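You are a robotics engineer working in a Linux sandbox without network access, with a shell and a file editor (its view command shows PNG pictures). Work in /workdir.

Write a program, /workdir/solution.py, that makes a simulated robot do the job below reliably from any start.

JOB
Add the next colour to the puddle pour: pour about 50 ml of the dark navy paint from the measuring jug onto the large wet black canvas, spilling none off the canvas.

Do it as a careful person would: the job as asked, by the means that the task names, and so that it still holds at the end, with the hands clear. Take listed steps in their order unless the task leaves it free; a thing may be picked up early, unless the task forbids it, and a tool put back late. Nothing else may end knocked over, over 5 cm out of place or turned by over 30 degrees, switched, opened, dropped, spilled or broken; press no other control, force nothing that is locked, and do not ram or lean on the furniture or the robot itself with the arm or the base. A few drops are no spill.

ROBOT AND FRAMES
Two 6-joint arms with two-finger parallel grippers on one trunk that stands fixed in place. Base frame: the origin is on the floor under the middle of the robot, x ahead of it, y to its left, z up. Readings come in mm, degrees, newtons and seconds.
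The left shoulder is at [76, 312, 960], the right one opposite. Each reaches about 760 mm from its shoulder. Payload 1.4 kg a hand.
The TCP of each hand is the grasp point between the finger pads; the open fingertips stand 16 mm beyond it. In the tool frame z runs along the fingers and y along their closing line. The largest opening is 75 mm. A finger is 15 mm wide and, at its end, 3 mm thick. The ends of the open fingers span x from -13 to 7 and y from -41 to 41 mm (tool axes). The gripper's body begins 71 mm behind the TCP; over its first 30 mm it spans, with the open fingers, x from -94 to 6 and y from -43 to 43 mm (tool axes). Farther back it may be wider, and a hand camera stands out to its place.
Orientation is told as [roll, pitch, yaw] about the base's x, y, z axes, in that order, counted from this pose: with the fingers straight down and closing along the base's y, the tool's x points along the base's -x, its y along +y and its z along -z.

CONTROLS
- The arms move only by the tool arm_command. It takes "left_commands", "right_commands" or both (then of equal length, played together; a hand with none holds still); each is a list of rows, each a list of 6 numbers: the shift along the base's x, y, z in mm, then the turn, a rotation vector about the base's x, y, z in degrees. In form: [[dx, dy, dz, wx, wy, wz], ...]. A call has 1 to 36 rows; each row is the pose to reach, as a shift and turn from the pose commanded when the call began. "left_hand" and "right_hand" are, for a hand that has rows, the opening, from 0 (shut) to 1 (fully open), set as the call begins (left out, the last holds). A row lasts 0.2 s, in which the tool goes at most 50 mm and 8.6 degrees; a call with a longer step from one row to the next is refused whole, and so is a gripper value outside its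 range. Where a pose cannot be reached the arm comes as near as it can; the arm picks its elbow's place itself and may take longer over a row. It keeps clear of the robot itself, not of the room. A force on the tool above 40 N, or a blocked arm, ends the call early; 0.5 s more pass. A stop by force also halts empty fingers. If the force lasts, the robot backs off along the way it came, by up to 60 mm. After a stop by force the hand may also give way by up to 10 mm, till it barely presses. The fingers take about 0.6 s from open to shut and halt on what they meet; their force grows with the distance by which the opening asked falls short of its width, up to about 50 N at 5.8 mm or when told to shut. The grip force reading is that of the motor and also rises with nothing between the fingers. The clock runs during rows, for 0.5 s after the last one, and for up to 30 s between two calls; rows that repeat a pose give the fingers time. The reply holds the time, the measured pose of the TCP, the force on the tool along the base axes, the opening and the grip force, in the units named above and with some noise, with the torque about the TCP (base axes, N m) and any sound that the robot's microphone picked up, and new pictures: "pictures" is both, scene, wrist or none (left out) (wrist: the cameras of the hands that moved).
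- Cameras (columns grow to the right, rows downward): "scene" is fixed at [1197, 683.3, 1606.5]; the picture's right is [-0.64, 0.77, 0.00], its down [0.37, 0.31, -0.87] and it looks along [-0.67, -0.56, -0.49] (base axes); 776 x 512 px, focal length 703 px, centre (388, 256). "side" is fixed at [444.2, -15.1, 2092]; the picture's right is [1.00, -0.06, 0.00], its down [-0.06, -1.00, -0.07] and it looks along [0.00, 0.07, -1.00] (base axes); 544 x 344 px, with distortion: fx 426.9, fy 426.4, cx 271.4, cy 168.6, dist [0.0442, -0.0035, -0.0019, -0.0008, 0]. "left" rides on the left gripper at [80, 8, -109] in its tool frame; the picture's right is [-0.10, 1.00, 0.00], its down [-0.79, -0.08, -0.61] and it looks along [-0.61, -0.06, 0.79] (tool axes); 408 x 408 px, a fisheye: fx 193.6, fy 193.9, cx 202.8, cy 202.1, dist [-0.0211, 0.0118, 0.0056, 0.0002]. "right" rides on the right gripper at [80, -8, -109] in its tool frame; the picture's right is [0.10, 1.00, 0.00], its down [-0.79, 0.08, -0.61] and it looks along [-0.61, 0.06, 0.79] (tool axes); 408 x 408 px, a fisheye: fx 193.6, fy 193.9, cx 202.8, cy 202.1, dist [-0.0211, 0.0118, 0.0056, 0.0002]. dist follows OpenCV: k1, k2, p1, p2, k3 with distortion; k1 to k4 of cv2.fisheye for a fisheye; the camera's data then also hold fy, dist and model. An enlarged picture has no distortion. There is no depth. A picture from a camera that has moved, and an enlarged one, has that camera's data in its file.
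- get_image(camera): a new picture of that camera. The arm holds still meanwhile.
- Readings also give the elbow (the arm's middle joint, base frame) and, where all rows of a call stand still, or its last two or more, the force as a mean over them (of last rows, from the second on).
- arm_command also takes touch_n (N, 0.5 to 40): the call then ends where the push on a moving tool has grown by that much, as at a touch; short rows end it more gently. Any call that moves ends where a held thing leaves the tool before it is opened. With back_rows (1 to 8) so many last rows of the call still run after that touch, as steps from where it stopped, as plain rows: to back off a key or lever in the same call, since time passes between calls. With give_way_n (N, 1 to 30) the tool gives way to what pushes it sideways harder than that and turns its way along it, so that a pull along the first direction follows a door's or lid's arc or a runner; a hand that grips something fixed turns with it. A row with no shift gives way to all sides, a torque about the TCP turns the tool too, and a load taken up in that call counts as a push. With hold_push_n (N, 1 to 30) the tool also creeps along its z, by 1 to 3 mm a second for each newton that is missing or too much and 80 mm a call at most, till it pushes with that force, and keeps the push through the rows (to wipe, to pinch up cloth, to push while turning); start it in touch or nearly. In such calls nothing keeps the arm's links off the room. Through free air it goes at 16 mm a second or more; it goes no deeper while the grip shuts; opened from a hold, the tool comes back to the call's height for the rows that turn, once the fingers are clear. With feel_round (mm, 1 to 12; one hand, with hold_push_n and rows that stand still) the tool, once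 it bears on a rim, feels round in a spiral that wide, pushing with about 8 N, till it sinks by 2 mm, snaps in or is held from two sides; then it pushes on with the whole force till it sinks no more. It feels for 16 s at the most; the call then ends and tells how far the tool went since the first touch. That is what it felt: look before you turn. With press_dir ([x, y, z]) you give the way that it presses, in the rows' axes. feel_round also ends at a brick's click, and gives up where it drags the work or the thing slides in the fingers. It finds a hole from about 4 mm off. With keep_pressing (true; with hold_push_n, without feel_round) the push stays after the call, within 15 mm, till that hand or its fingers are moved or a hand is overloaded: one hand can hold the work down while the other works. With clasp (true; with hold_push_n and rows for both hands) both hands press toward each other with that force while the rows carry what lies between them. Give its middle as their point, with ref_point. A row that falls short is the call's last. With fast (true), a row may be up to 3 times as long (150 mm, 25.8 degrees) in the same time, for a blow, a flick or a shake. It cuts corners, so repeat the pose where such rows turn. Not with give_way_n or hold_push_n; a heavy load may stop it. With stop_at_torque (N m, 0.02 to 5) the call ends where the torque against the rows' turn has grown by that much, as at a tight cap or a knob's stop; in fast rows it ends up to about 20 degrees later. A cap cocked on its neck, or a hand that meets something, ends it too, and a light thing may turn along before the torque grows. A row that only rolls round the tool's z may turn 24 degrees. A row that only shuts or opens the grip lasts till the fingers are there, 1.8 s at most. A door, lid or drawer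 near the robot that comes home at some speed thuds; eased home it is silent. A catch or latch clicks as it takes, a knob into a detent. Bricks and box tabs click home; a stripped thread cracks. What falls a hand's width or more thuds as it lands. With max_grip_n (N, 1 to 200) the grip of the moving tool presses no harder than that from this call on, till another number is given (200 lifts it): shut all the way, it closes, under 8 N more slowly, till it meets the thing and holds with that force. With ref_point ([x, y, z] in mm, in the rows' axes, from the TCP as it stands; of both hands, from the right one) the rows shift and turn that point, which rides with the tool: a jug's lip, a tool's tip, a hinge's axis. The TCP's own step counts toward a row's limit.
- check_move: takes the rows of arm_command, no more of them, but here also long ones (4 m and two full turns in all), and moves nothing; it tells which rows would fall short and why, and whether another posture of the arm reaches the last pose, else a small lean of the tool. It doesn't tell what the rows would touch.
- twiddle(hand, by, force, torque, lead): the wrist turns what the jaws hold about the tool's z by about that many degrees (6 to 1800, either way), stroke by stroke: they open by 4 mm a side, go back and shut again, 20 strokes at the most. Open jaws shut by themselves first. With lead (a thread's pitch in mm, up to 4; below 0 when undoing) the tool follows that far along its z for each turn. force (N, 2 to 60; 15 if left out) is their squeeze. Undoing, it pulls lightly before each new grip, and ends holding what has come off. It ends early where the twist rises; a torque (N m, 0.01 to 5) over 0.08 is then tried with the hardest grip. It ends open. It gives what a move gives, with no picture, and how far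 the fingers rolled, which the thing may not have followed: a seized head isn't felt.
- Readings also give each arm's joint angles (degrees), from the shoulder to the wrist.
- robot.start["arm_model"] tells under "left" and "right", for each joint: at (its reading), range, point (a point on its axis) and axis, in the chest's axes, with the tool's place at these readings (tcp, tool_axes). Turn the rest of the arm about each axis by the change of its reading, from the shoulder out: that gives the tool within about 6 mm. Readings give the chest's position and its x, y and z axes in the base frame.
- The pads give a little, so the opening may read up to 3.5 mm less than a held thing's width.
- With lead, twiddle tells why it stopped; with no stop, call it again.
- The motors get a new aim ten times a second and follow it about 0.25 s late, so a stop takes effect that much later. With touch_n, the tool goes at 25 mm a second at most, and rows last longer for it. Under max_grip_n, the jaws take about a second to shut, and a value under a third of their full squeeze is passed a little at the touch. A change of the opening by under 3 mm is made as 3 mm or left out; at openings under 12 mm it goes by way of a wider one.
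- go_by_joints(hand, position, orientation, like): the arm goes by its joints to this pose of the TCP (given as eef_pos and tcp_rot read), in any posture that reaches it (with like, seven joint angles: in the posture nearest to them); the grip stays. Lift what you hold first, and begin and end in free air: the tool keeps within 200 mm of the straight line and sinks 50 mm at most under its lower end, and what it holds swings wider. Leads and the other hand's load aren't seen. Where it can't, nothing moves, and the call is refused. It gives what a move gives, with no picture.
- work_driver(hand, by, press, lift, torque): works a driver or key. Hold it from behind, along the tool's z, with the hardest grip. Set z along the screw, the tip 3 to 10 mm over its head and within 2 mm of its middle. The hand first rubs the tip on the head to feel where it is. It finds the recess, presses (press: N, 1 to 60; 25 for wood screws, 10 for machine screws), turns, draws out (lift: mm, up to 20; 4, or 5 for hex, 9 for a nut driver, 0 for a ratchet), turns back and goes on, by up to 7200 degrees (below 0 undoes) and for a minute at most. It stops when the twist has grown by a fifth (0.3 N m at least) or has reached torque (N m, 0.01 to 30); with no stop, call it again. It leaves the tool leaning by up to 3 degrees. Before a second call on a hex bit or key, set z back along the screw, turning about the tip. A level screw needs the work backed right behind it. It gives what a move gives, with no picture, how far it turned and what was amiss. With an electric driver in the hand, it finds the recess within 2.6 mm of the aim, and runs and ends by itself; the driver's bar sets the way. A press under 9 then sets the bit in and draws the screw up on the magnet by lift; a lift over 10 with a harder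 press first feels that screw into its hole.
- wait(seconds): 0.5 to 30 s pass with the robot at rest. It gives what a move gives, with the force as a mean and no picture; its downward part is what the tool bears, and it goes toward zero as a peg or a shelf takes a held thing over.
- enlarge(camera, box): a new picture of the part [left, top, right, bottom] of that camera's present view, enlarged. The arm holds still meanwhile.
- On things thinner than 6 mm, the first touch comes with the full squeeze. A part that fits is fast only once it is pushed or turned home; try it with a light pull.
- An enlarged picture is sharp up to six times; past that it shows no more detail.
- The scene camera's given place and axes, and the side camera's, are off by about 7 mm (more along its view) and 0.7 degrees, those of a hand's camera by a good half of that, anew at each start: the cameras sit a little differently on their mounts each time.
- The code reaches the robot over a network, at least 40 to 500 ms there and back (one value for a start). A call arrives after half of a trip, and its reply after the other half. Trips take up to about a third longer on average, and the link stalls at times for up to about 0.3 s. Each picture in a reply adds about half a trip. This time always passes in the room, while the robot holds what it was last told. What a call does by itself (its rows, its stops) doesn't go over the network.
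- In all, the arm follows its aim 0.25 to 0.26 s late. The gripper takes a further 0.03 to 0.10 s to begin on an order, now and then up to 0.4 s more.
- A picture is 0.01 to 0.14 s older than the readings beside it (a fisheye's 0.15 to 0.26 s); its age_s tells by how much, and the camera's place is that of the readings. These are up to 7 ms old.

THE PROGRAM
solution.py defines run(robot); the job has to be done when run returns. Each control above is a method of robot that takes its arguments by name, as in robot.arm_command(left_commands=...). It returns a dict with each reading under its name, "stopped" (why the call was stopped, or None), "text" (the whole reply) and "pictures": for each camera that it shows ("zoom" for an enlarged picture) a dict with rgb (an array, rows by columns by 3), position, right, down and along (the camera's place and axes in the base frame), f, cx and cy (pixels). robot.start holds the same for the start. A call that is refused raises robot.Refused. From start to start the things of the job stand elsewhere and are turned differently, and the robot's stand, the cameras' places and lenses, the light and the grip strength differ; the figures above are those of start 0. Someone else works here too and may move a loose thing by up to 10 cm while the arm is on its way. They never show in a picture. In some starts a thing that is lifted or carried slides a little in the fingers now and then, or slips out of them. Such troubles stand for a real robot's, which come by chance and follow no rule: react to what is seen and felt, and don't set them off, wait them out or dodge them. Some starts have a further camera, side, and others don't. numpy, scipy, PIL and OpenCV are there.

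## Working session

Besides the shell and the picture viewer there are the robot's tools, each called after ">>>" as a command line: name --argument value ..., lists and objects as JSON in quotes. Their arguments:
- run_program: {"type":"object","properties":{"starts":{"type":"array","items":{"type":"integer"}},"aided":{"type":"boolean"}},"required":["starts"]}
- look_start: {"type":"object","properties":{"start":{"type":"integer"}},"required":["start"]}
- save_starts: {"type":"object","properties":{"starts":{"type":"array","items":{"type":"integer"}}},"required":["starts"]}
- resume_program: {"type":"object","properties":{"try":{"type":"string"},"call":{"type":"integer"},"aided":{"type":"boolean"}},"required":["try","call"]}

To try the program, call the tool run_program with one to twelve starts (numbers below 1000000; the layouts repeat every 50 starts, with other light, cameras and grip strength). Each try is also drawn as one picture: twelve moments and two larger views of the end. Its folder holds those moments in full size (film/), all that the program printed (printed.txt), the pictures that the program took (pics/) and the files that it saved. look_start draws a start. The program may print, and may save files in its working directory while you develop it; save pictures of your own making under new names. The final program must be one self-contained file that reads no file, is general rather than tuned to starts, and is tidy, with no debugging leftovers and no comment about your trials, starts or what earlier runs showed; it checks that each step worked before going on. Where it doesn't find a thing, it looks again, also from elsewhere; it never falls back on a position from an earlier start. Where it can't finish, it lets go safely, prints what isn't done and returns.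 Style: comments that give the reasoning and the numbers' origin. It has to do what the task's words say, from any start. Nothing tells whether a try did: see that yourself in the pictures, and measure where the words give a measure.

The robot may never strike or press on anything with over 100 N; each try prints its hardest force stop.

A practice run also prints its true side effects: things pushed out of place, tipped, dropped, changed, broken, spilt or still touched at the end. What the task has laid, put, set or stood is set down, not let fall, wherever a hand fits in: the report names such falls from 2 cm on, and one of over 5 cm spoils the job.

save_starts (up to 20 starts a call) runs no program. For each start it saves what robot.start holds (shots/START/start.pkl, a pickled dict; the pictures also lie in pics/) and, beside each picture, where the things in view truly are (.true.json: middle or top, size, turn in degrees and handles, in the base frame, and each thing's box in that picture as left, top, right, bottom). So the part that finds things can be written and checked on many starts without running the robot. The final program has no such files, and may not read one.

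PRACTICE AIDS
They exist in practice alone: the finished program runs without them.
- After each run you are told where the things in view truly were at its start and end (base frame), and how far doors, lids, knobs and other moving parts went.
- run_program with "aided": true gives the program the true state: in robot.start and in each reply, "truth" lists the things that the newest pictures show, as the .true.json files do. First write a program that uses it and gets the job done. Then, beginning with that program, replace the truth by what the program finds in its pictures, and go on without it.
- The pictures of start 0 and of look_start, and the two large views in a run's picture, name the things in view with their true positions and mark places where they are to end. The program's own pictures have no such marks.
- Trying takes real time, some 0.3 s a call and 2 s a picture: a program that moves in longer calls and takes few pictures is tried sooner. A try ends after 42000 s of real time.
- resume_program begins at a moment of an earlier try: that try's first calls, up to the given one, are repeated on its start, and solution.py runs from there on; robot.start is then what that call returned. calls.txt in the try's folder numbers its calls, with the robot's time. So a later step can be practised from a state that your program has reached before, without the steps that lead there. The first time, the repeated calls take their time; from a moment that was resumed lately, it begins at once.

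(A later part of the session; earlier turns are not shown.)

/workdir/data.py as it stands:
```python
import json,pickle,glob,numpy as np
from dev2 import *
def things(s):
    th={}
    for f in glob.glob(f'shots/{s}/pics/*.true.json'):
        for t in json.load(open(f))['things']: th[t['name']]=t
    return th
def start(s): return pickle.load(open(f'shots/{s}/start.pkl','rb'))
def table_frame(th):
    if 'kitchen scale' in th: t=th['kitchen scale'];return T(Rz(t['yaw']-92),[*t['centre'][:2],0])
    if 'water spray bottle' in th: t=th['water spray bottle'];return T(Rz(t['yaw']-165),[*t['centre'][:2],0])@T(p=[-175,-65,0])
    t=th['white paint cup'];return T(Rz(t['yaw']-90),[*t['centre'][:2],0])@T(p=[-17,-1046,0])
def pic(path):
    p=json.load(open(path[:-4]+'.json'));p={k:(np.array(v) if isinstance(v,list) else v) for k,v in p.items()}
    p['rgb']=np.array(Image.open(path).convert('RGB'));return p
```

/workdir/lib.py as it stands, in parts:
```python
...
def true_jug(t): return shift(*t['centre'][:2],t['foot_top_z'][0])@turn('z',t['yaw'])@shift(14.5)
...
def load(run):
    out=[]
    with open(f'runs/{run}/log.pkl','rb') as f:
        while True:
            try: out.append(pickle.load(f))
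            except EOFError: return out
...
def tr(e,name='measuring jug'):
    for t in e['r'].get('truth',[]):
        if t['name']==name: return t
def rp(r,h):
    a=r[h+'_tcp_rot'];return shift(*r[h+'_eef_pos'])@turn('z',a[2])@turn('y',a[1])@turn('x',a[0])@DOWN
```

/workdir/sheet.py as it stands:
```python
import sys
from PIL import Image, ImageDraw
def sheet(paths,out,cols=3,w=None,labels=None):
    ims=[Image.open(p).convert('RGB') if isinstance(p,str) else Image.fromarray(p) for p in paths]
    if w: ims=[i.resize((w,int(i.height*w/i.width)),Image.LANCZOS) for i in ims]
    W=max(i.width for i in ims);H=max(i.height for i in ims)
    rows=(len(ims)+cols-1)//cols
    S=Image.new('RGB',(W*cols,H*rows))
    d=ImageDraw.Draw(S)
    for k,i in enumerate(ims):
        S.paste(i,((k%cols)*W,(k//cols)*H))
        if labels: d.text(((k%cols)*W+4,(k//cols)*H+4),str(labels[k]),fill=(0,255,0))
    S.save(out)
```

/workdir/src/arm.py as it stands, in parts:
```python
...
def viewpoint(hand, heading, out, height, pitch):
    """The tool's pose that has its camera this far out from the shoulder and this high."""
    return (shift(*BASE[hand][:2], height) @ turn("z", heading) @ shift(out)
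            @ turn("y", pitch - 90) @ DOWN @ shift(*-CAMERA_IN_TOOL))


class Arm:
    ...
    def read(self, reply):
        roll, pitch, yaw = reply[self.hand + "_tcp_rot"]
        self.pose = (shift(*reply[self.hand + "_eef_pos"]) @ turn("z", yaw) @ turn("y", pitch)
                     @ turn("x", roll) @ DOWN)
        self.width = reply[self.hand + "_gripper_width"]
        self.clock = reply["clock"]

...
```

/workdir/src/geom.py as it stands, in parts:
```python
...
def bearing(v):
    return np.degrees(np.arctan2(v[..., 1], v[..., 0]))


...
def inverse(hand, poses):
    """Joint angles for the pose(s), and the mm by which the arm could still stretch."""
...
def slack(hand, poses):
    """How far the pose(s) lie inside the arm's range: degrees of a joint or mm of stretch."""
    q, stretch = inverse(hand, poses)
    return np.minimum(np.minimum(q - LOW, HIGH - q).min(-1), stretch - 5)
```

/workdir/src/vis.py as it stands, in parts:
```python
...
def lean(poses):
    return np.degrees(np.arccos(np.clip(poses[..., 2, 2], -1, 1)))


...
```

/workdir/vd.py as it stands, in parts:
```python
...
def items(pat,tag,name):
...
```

>>> run_program --starts '[1,27]' --aided true

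```text
start 1: the program ran to its end; ended at 123 s after 50 calls; force stops 0; side effects: none; picture: runs/018_start1/film.png
truly, at the start (base frame, mm): measuring jug middle [526.0, -253.0, 962.0], turned 111.0 degrees; large wet canvas middle [752.0, 136.0, 925.0], turned 178.0 degrees; kitchen scale middle [525.0, -500.0, 909.0], turned 92.0 degrees; kitchen scale tare button middle [609.0, -442.0, 919.0], slid to -0.0 (shut 0.0, open 2.0); white paint cup middle [542.0, 546.0, 948.0], turned 90.0 degrees; water spray bottle middle [700.0, -435.0, 1012.0], turned 165.0 degrees; magenta paint cup middle [659.0, 566.0, 947.0], turned 90.0 degrees
truly, at the end (base frame, mm): measuring jug middle [686.0, 148.0, 1014.0], turned -130.0 degrees; large wet canvas middle [752.0, 136.0, 925.0], turned 178.0 degrees; copper-dipped stirring stick middle [725.0, 533.0, 901.0], turned -174.0 degrees; magenta paint cup middle [659.0, 566.0, 947.0], turned 90.0 degrees; white paint cup middle [542.0, 546.0, 948.0], turned 90.0 degrees; magenta-dipped stirring stick middle [664.0, 583.0, 971.0], turned 75.0 degrees; kitchen scale middle [525.0, -500.0, 909.0], turned 92.0 degrees; gold paint cup middle [831.0, 566.0, 948.0], turned 90.0 degrees; torch gas knob middle [955.0, 545.0, 1039.0], turned to 0.0 degrees (shut 0.0, open 90.0)
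truly, parts that move: kitchen scale tare button slides from 0 (shut) to 2 (open) mm: -0 at the start, -0 to -0 on the way, -0 at the end; water spray bottle trigger turns from 0 (shut) to 20 (open) degrees: -0 at the start, -0 to -0 on the way, -0 at the end; pouring medium pump slides from 0 (shut) to 22 (open) mm: -0 at the start, -0 to -0 on the way, -0 at the end; torch gas knob turns from 0 (shut) to 90 (open) degrees: 0 at the start, 0 to 0 on the way, 0 at the end
not done: the right arm cannot follow its way

start 27: the program ran to its end; ended at 50 s after 20 calls; force stops 0; side effects: none; picture: runs/018_start27/film.png
truly, at the start (base frame, mm): measuring jug middle [582.0, -215.0, 962.0], turned 160.0 degrees; large wet canvas middle [741.0, 201.0, 909.0], turned -175.0 degrees; kitchen scale middle [625.0, -500.0, 909.0], turned 92.0 degrees; kitchen scale tare button middle [709.0, -442.0, 919.0], slid to -0.0 (shut 0.0, open 2.0); white paint cup middle [642.0, 546.0, 948.0], turned 90.0 degrees; water spray bottle middle [800.0, -435.0, 1012.0], turned 165.0 degrees
truly, at the end (base frame, mm): measuring jug middle [634.0, 8.0, 1046.0], turned 140.0 degrees; large wet canvas middle [741.0, 201.0, 909.0], turned -175.0 degrees; water spray bottle middle [800.0, -435.0, 1012.0], turned 165.0 degrees; water spray bottle trigger middle [830.0, -443.0, 1080.0], turned to -0.0 degrees (shut 0.0, open 20.0)
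truly, parts that move: kitchen scale tare button slides from 0 (shut) to 2 (open) mm: -0 at the start, -0 to -0 on the way, -0 at the end; water spray bottle trigger turns from 0 (shut) to 20 (open) degrees: -0 at the start, -0 to -0 on the way, -0 at the end
not done: the left arm cannot follow its way
```

```bash
cd /workdir; cat > show.py <<'E'
from lib import *
def sh(v):
    if isinstance(v,(tuple,list)): return '('+' '.join(sh(x) for x in v)+')'
    if isinstance(v,np.ndarray) and v.shape==(4,4): return '%s y%d l%.0f'%(v[:3,3].round().astype(int),bearing(v[:3,0]),lean(v))
    if isinstance(v,(float,np.floating)): return '%.2f'%v
    return str(v)
if __name__=='__main__':
  L=load(sys.argv[1]);a,b=(int(sys.argv[2]),int(sys.argv[3])) if len(sys.argv)>2 else (0,9999)
  for i,e in enumerate(L):
    if not a<=i<=b: continue
    if e['name']=='note': print(i,*[sh(v) for k,v in e.items() if k not in('name','cpu')]);continue
    t=tr(e);ts=t and 'J'+sh(true_jug(t))[:-3]+' t%d'%t['tilt'] or ''
    if e['name']!='arm_command': continue
    h='left' if 'left_commands' in e['kw'] else 'right';r=e['r'];P=rp(r,h);A=e['arms'][h]['aim']
    print(i,e['tag'] or '/'.join(e['stack'][1:3][::-1]),h[0],'t%.0f'%r['clock'],'dt%.0f'%e['dt'],P[:3,3].round().astype(int),'e',(P[:3,3]-A[:3,3]).round().astype(int),'st%d'%inverse(h,P)[1],'w',r[h+'_gripper_width'],ts,r['stopped'] or '',[k+str(r[k]) for k in r if 'sound' in k or 'heard' in k] or '')
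E
python show.py 018_start1; python - <<'E'
import sys;sys.argv=['x']
from lib import *
exec(open('src/arm.py').read())
for pitch in (25,30,40,50): print(pitch,[(o,max([z for z in range(1100,1420,5) if slack('left',viewpoint('left',0,o,z,pitch))>6],default=0)) for o in range(100,451,50)])
E
```

```text
1 unfold/line l t3 dt2 [ 305  300 1088] e [-1  1 -2] st143 w 75.0 J[ 521 -239  900] y111 t0  
2 park/swing l t5 dt2 [ 214  357 1122] e [0 1 2] st154 w 75.0 J[ 521 -239  900] y111 t0  
3 unfold/line r t8 dt2 [ 307 -299 1086] e [ 1  1 -4] st144 w 75.0 J[ 521 -239  900] y111 t0  
4 park/swing r t10 dt2 [ 216 -356 1121] e [2 0 1] st155 w 75.0 J[ 521 -239  900] y111 t0  
7 find_jug (0.84 [ 535 -232  895] y110 l1 0.09)
8 find_rings (0.95 [697  97 954] y0 l2)
10 find_rings (0.94 [697  98 955] y0 l2)
11 find_canvas (1.52 [765 152 955] y178 l0)
12 find_edge (0.33 ([ 396.9 -234.1  894.6] [1. 0. 0.]))
13 x r t20 dt4 [ 515 -234 1131] e [-3  0  2] st36 w 75.0 J[ 521 -239  900] y111 t0  
16 x r t25 dt4 [ 214 -355 1121] e [0 1 2] st155 w 75.0 J[ 521 -239  900] y111 t0  
17 plan_step (right (127 45 1) [ 487 -172  900] y-160 l0)
18 reach_out/swing r t29 dt4 [ 474 -271 1093] e [-4  0 -1] st80 w 37.9 J[ 521 -239  900] y111 t0  
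20 refind_jug (0.69 [ 532 -231  902] y107 l4)
21 take/line r t32 dt3 [ 500 -291 1060] e [-1 -1  6] st94 w 37.9 J[ 521 -239  900] y111 t0  
22 take/lift r t35 dt2 [ 502 -290  997] e [0 0 3] st134 w 37.9 J[ 521 -239  900] y111 t0  
23 take/hold r t37 dt2 [ 502 -290  995] e [0 0 0] st136 w 7.7 J[ 525 -237  900] y110 t0  
24 lift/lift r t39 dt4 [ 500 -289 1025] e [-2  2 -2] st115 w 7.6 J[ 522 -236  922] y110 t2  
25 do/carry r t45 dt7 [ 533 -205 1028] e [-1 -4 -1] st33 w 7.6 J[ 483 -179  923] y-161 t3  
26 do/put r t48 dt4 [ 535 -202 1001] e [ 1 -1  9] st49 w 7.6 J[ 485 -175  899] y-161 t1  
27 put/hold r t49 dt2 [ 536 -203  999] e [ 2 -2  6] st50 w 7.4 J[ 486 -176  899] y-161 t1  
28 put/hold r t50 dt1 [ 536 -204 1000] e [ 0 -1  0] st50 w 11.3 J[ 485 -176  900] y-161 t0  
29 withdraw/hold r t52 dt1 [ 536 -204 1000] e [ 0 -1  0] st50 w 33.5 J[ 485 -176  900] y-161 t0  
30 withdraw/lift r t54 dt2 [ 512 -207 1089] e [  3   2 -10] st9 w 33.5 J[ 485 -176  900] y-161 t0  
31 park/swing r t58 dt3 [ 214 -356 1122] e [1 0 2] st154 w 74.8 J[ 485 -176  900] y-161 t0  
34 find_jug (0.80 [ 497 -169  894] y-160 l1 0.08)
35 find_rings (0.95 [697  97 955] y0 l2)
37 find_rings (0.94 [697  99 956] y0 l2)
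38 find_canvas (1.59 [765 153 956] y178 l0)
39 plan_step (left (134 58 -1) None)
40 reach_out/swing l t70 dt6 [ 495 -100 1108] e [-3  1  4] st13 w 37.9 J[ 485 -176  900] y-161 t0  
42 refind_jug (0.57 [ 478 -178  902] y-162 l3)
43 take/line l t74 dt2 [ 514 -123 1065] e [-1  1 10] st18 w 37.9 J[ 485 -176  900] y-161 t0  
44 take/lift l t76 dt2 [ 516 -126  992] e [ 1 -2 -4] st48 w 37.9 J[ 485 -176  900] y-161 t0  
45 take/line l t77 dt1 [ 516 -126  993] e [ 2 -4 -8] st48 w 37.9 J[ 485 -176  900] y-161 t0  
46 take/hold l t79 dt35 [ 518 -125 1000] e [ 4 -4 -1] st48 w 10.4 J[ 479 -173  899] y-175 t2  
47 lift/lift l t82 dt5 [ 509 -116 1082] e [  2  -1 -10] st9 w 10.2 J[ 469 -163  979] y-175 t1  
48 lift/lift l t84 dt2 [ 507 -114 1086] e [  3  -2 -13] st9 w 10.2 J[ 467 -161  982] y-175 t1  
49 do/carry l t88 dt27 [ 608   70 1139] e [ -66 -147   58] st30 w 0.0 J[546 -40 950] y180 t0 stopped in row 13 (left hand): the held thing left the tool; the commanded pose is now the measured one 
50 withdraw/hold l t89 dt2 [ 608   70 1139] e [0 0 0] st30 w 34.0 J[546 -40 950] y180 t0  
51 withdraw/lift l t92 dt2 [ 596   74 1176] e [  4  -2 -13] st10 w 34.0 J[546 -40 950] y180 t0  
52 park/swing l t98 dt5 [ 214  356 1120] e [0 0 1] st155 w 74.5 J[546 -40 950] y180 t0  
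55 find_jug (0.79 [556 -35 945] y179 l1 0.08)
56 find_rings (0.95 [697  97 955] y0 l2)
58 find_rings (0.94 [697  99 956] y0 l2)
59 find_canvas (1.53 [766 151 956] y177 l0)
60 reach_out/swing l t107 dt4 [ 538   51 1157] e [-2  2  3] st8 w 37.5 J[546 -40 950] y180 t0  
62 refind_jug (0.55 [538 -49 950] y-177 l4)
63 take/line l t111 dt3 [ 577    5 1106] e [-3  3  3] st8 w 37.5 J[546 -40 950] y180 t0  
64 take/lift l t113 dt2 [ 589   -3 1044] e [2 0 1] st33 w 37.5 J[548 -41 950] y180 t0  
65 take/hold l t115 dt2 [ 592   -4 1048] e [ 5 -1  6] st33 w 11.2 J[543 -38 949] y171 t1  
66 lift/lift l t118 dt44 [ 583   -5 1091] e [-3 -3  1] st10 w 2.5 J[543 -58 947] y-166 t4  
67 do/carry l t122 dt10 [ 680  204 1087] e [-2 -5 10] st9 w 2.4 J[677 137 949] y-130 t2  
68 pour [680  94 946] y-144 l0 [766 151 950] y177 l0 [-47 -38  99] y-24 l121
25 [(100, 1280), (150, 1290), (200, 1280), (250, 1270), (300, 1250), (350, 1220), (400, 1185), (450, 1140)]
30 [(100, 1270), (150, 1275), (200, 1275), (250, 1255), (300, 1235), (350, 1205), (400, 1170), (450, 1120)]
40 [(100, 1235), (150, 1250), (200, 1250), (250, 1240), (300, 1210), (350, 1180), (400, 1135), (450, 0)]
50 [(100, 1210), (150, 1220), (200, 1220), (250, 1215), (300, 1190), (350, 1150), (400, 1100), (450, 0)]
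```

```bash
cd /workdir && wc -l src/*.py && cat src/geom.py src/plan.py
```

```text
  126 src/arm.py
   65 src/devlog.py
  139 src/geom.py
  222 src/main.py
  149 src/plan.py
   38 src/pour.py
  278 src/vis.py
   36 src/vis0.py
 1053 total
import itertools

import cv2
import numpy as np
from scipy.optimize import least_squares
from scipy.spatial.transform import Rotation

# ---------------------------------------------------------------- the things
# All lengths are mm and all angles degrees. Poses are 4 x 4 matrices.
UP = np.array([0.0, 0.0, 1.0])
TABLE_Z = 900.0
CANVAS_Z = 950.0                      # a 20 mm frame on 30 mm feet
CANVAS_HALF = np.array([305.0, 233.0])
RINGS_ON_CANVAS = np.array([66.0, 56.0])   # the earlier colours, from its middle
RINGS_R = 80.0
# The jug's frame: origin in the middle of its foot, x towards the spout.
JUG_H, FOOT_R, RIM_R, SPOUT = 124.0, 52.0, 66.5, 11.0
LIP = np.array([RIM_R + SPOUT, 0.0, JUG_H])
JUG_WEIGHT = 4.8                      # N, about a third full
JUG_MASS_CENTRE = np.array([0.0, 0.0, 40.0])

# ------------------------------------------------------------------ the arms
# Link lengths and joint ranges as given by robot.start["arm_model"]. Joints:
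# base yaw, shoulder, elbow, wrist pitch, wrist yaw, roll.
HANDS = ("left", "right")
BASE = {"left": np.array([60.0, 300.0, 960.0]), "right": np.array([60.0, -300.0, 960.0])}
UPPER, FORE = 264.0, np.hypot(245.0, 60.0)
ELBOW_STRAIGHT = np.arctan2(60.0, 245.0)
LOW = np.array([-140.0, -88.0, 2.0, -88.0, -88.0, -118.0])
HIGH = np.array([140.0, 118.0, 175.0, 88.0, 88.0, 118.0])
STIFFNESS = np.array([80.0, 80.0, 80.0, 10.0, 10.0, 10.0])   # N m / rad, from sag under load
DOWN = np.diag([-1.0, 1.0, -1.0, 1.0])     # the tool with its fingers straight down
CAMERA_IN_TOOL = np.array([80.0, 0.0, -109.0])


class GiveUp(Exception):
    """A step that cannot be finished; the text says which."""


class Slipped(Exception):
    """The jug is not, or no longer, held as planned."""


# ------------------------------------------------------------------ geometry
def turn(axis, degrees):
    """Rotation(s) about the x, y or z axis."""
    a = np.radians(np.asarray(degrees, float))
    i, j = {"x": (1, 2), "y": (2, 0), "z": (0, 1)}[axis]
    m = np.broadcast_to(np.eye(4), a.shape + (4, 4)).copy()
    m[..., i, i] = m[..., j, j] = np.cos(a)
    m[..., j, i], m[..., i, j] = np.sin(a), -np.sin(a)
    return m


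def shift(x=0.0, y=0.0, z=0.0):
    """Translation(s)."""
    p = np.stack(np.broadcast_arrays(x, y, z), -1)
    m = np.broadcast_to(np.eye(4), p.shape[:-1] + (4, 4)).copy()
    m[..., :3, 3] = p
    return m


def spin(vector, about=(0.0, 0.0, 0.0)):
    """Rotation by a rotation vector (degrees) about a point."""
    m = np.eye(4)
    m[:3, :3] = Rotation.from_rotvec(vector, degrees=True).as_matrix()
    m[:3, 3] = about - m[:3, :3] @ about
    return m


def rotation_between(a, b):
    return Rotation.from_matrix(b[:3, :3] @ a[:3, :3].T).as_rotvec(degrees=True)


def apply(pose, points):
    return points @ pose[:3, :3].T + pose[:3, 3]


def unit(v):
    return v / np.maximum(np.linalg.norm(v, axis=-1, keepdims=True), 1e-9)


def direction(degrees):
    a = np.radians(degrees)
    return np.stack([np.cos(a), np.sin(a), 0 * a], -1)


def bearing(v):
    return np.degrees(np.arctan2(v[..., 1], v[..., 0]))


def wrap(degrees):
    return (degrees + 180.0) % 360.0 - 180.0


def eased(n):
    """n fractions up to 1 that begin and end at rest (minimum jerk)."""
    s = np.arange(1, n + 1) / n
    return s ** 3 * (10 - 15 * s + 6 * s * s)


def blend(a, b, s):
    """The pose a fraction s of the way from a to b."""
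    return shift(*(b[:3, 3] - a[:3, 3]) * s) @ spin(rotation_between(a, b) * s, a[:3, 3]) @ a


def forward(hand, q):
    """The tool's pose at these joint angles."""
    return (shift(*BASE[hand]) @ turn("z", q[0]) @ shift(20) @ turn("y", q[1]) @ shift(z=UPPER)
            @ turn("y", q[2] - 90) @ shift(245, 0, 60) @ turn("y", q[3]) @ shift(74)
            @ turn("z", q[4]) @ turn("x", q[5]) @ shift(166.3, 0, -44) @ turn("y", 90))


def inverse(hand, poses):
    """Joint angles for the pose(s), and the mm by which the arm could still stretch."""
    x, y, z, p = (poses[..., :3, k] for k in range(4))
    wrist = p - 166.3 * z - 44 * x - BASE[hand]
    yaw = np.arctan2(wrist[..., 1], wrist[..., 0])
    out, across = direction(np.degrees(yaw)), direction(np.degrees(yaw) + 90)
    pitch = np.arctan2(-z[..., 2], (z * out).sum(-1))
    above = out * np.sin(pitch)[..., None] + np.cos(pitch)[..., None] * [0, 0, 1]
    far = (wrist * out).sum(-1) - 20 - 74 * np.cos(pitch)
    high = wrist[..., 2] + 74 * np.sin(pitch)
    span = np.hypot(far, high)
    bend = np.arccos(np.clip((span ** 2 - UPPER ** 2 - FORE ** 2) / (2 * UPPER * FORE), -1, 1))
    shoulder = np.arctan2(far, high) - np.arctan2(FORE * np.sin(bend), UPPER + FORE * np.cos(bend))
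    elbow = bend + ELBOW_STRAIGHT
    q = np.stack([yaw, shoulder, elbow, pitch - shoulder - elbow + np.pi / 2,
                  np.arcsin(np.clip((z * across).sum(-1), -1, 1)),
                  np.arctan2((y * above).sum(-1), -(x * above).sum(-1))], -1)
    return wrap(np.degrees(q)), UPPER + FORE - span


def slack(hand, poses):
    """How far the pose(s) lie inside the arm's range: degrees of a joint or mm of stretch."""
    q, stretch = inverse(hand, poses)
    return np.minimum(np.minimum(q - LOW, HIGH - q).min(-1), stretch - 5)


# ------------------------------------------------------------------ planning
# The jug is too wide for the jaws and its handle too far from its weight, so it
# is pinched by the wall, one finger inside and one outside. The fingers slant
# along the rim: the flatter they lie, the farther the arm reaches, but the
# less wall they hold and the lower the hand's camera hangs. Hence these costs.
SLANT_COST = {45: 0, 52: 0, 58: 6, 63: 28, 68: 70}
# Places on the rim, in degrees from the spout, where the fingers (20 mm ahead
# of the pinch, 45 mm behind it) miss both spout and handle.
PINCH_PLACES = np.r_[64:149:7, 228:313:7]
POUR_PLACE = 134         # from here the jug tips by a roll, and the fingers stay dry
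MAX_TILT = 70.0
POUR_GAP = 32.0          # under the jug; joint friction lets it sink 10 to 15 mm
HOVER = 58.0             # fingertips some 20 mm over the rim
SAG = 10.0               # what joint friction and the pads' give take off a lift
RELAY_LIFT = 22.0 + SAG
CARRY_LIFT = CANVAS_Z - TABLE_Z + POUR_GAP + SAG
PULL_IN = 0.4            # at full stretch a lift costs about this much reach per mm


def pinch(place, slant, side):
    """The tool's pose in the jug's frame; side 1 has the jug on the hand's left."""
    # As deep as the gripper's body, 71 mm behind the pads, lets the fingers go. They bear on
    # the wall from their tips back to the rim, so the pads lie 8 mm ahead of the tangent point.
    depth = min(25, 71 * np.cos(np.radians(slant)) - 10)
    return (turn("z", place * side) @ shift(60, 0, JUG_H - depth) @ turn("z", 90 * side) @ shift(8)
            @ turn("x", 6 * side) @ turn("y", -slant) @ DOWN)


def standing(points, yaw):
    return shift(points[..., 0], points[..., 1], points[..., 2]) @ turn("z", yaw)


def tipped(tilt):
    """The jug tipped along x, its lip over the origin and its foot POUR_GAP above it."""
    pose = turn("y", tilt) @ shift(*-LIP)
    foot = apply(pose, np.array([FOOT_R, 0, 0]))[2]
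    return shift(z=POUR_GAP + np.hypot(foot, 15)) @ pose


def inward(hand, points):
    return unit((BASE[hand] - points) * [1, 1, 0])


def lift_slack(hand, poses, height):
    """The slack of taking hold at the pose(s) and of lifting from there."""
    lifted = poses.copy()
    lifted[..., :3, 3] += PULL_IN * height * inward(hand, poses[..., :3, 3]) + [0, 0, height]
    return np.minimum(slack(hand, poses), slack(hand, lifted))


def shortage(value, least, enough):
    """A cost: nothing from `enough` up, rising below it, barred under `least`."""
    return np.where(value < least, np.inf, np.maximum(enough - value, 0))


def effort(hand, poses, lift=HOVER, least=4):
    """The cost of taking hold at the pose(s): near full stretch, or with the wrist bent aside."""
    return (shortage(lift_slack(hand, poses, lift), least, least + 14)
            + 0.2 * np.abs(inverse(hand, poses)[0][..., 4]))


def canvas_gap(canvas, points):
    """Level distance from the canvas's outline, negative over the canvas."""
    d = np.abs(apply(np.linalg.inv(canvas), points)[..., :2]) - CANVAS_HALF
    return np.linalg.norm(np.maximum(d, 0), axis=-1) + np.minimum(d.max(-1), 0)


def rings_of(canvas):
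    return apply(canvas, np.r_[RINGS_ON_CANVAS, 0])


def other(hand):
    return HANDS[1 - HANDS.index(hand)]


def plan_pour(hand, grip, canvas):
    """(cost, pose under the lip): as near the rings' middle as this grip reaches,
    with the spout turned to the other hand, whose camera watches the puddle."""
    rings = rings_of(canvas)
    short, yaws = np.arange(0.0, 120.0, 4.0)[:, None], np.arange(-180.0, 180.0, 4.0)
    spots = rings + short[..., None] * inward(hand, rings)
    poses = standing(spots, yaws)
    room = np.min([slack(hand, poses @ (tipped(t) @ grip)) for t in (50, 60, MAX_TILT)], 0)
    # Upright, the jug reaches up to 90 mm less far.
    nearer = shift(*90 * inward(hand, rings)) @ poses
    room = np.minimum(room, slack(hand, nearer @ (tipped(0) @ grip)))
    away = np.abs(wrap(yaws - bearing(BASE[other(hand)] - rings)))
    cost = (short * (0.5 + short / 60) + 0.4 * shortage(-away, -100, -30) + shortage(room, 5, 12)
            + shortage(-canvas_gap(canvas, spots), 110, 150))
    best = np.unravel_index(np.argmin(cost), cost.shape)
    return cost[best], poses[best]


def plan_step(jug, canvas, edge, relay_cost, margin):
    """What to do next with the jug: (hand, (place, slant, side), None) to take it for the pour,
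    or with a pose at the end, to stand it first where and how the pouring hand can take it.
    edge is (point on the table's near edge, direction into the table), margin spare reach."""
    here = jug[:3, 3]
    steps = np.arange(-300.0, 301.0, 12.0)
    spots = here + np.stack(np.meshgrid(steps, steps, [0.0]), -1).reshape(-1, 3)
    along = np.cross(edge[1], [0, 0, 1])
    along *= np.sign(along @ (canvas[:3, 3] - here))
    # Only the strip between the jug and the canvas is known to be free.
    spot_cost = (shortage((spots - edge[0]) @ edge[1], 58, 90) + shortage((spots - here) @ along, -15, 0)
                 + shortage(canvas_gap(canvas, spots), 76, 105)
                 + shortage(canvas_gap(canvas, (spots + here) / 2), 66, 66)
                 + 0.04 * np.linalg.norm(spots - here, axis=1))
    spots, spot_cost = spots[np.isfinite(spot_cost)], spot_cost[np.isfinite(spot_cost)]
    yaws = np.arange(-180.0, 180.0, 10.0)
    stands = standing(spots[:, None], yaws)
    stand_cost = np.full(stands.shape[:2], np.inf)
    # The handle hangs lower than the canvas's top.
    handle_cost = shortage(canvas_gap(canvas, (stands @ shift(-96))[..., :3, 3]), 15, 35)

    options = []
    for hand, slant in itertools.product(HANDS, SLANT_COST):
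        # With the jug between the two hands, the pouring hand never hides the puddle.
        how = POUR_PLACE, slant, 1 if hand == "right" else -1
        grip = pinch(*how)
        cost = plan_pour(hand, grip, canvas)[0] + SLANT_COST[slant]
        if np.isfinite(cost):
            now = shortage(lift_slack(hand, jug @ grip, CARRY_LIFT) - margin, 2, 12)
            options.append((cost + now, hand, how, None))
            later = effort(hand, stands @ grip, CARRY_LIFT, 9)
            stand_cost = np.minimum(stand_cost, cost + later + spot_cost[:, None] + handle_cost)

    if np.isfinite(stand_cost).any():
        # A stand that is only turned part of the way is worth a second move.
        best_yaw = yaws[np.argmin(stand_cost.min(0))]
        best_spot = spots[np.argmin(stand_cost.min(1))]
        partway = spot_cost + 0.2 * np.linalg.norm(spots - best_spot, axis=1)
        stand_cost = np.minimum(stand_cost, stand_cost.min() + 70 + partway[:, None] + handle_cost
                                + 0.8 * np.abs(wrap(yaws - best_yaw)))
        keep = np.argsort(stand_cost, 0)[:12], np.arange(len(yaws))
        stands, stand_cost = stands[keep].reshape(-1, 4, 4), stand_cost[keep].ravel()

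        for hand, side, slant in itertools.product(HANDS, (1, -1), SLANT_COST):
            grips = pinch(PINCH_PLACES, slant, side)
            for place, grip, take in zip(PINCH_PLACES, grips, effort(hand, jug @ grips, least=4 + margin)):
                if np.isfinite(take):
                    cost = relay_cost + SLANT_COST[slant] + take + effort(hand, stands @ grip) + stand_cost
                    options.append((cost.min(), hand, (place, slant, side), stands[np.argmin(cost)]))

    options = [o for o in options if np.isfinite(o[0])]
    if not options:
        raise GiveUp("no hand can bring the jug over the canvas")
    return min(options, key=lambda o: o[0])[1:]
```

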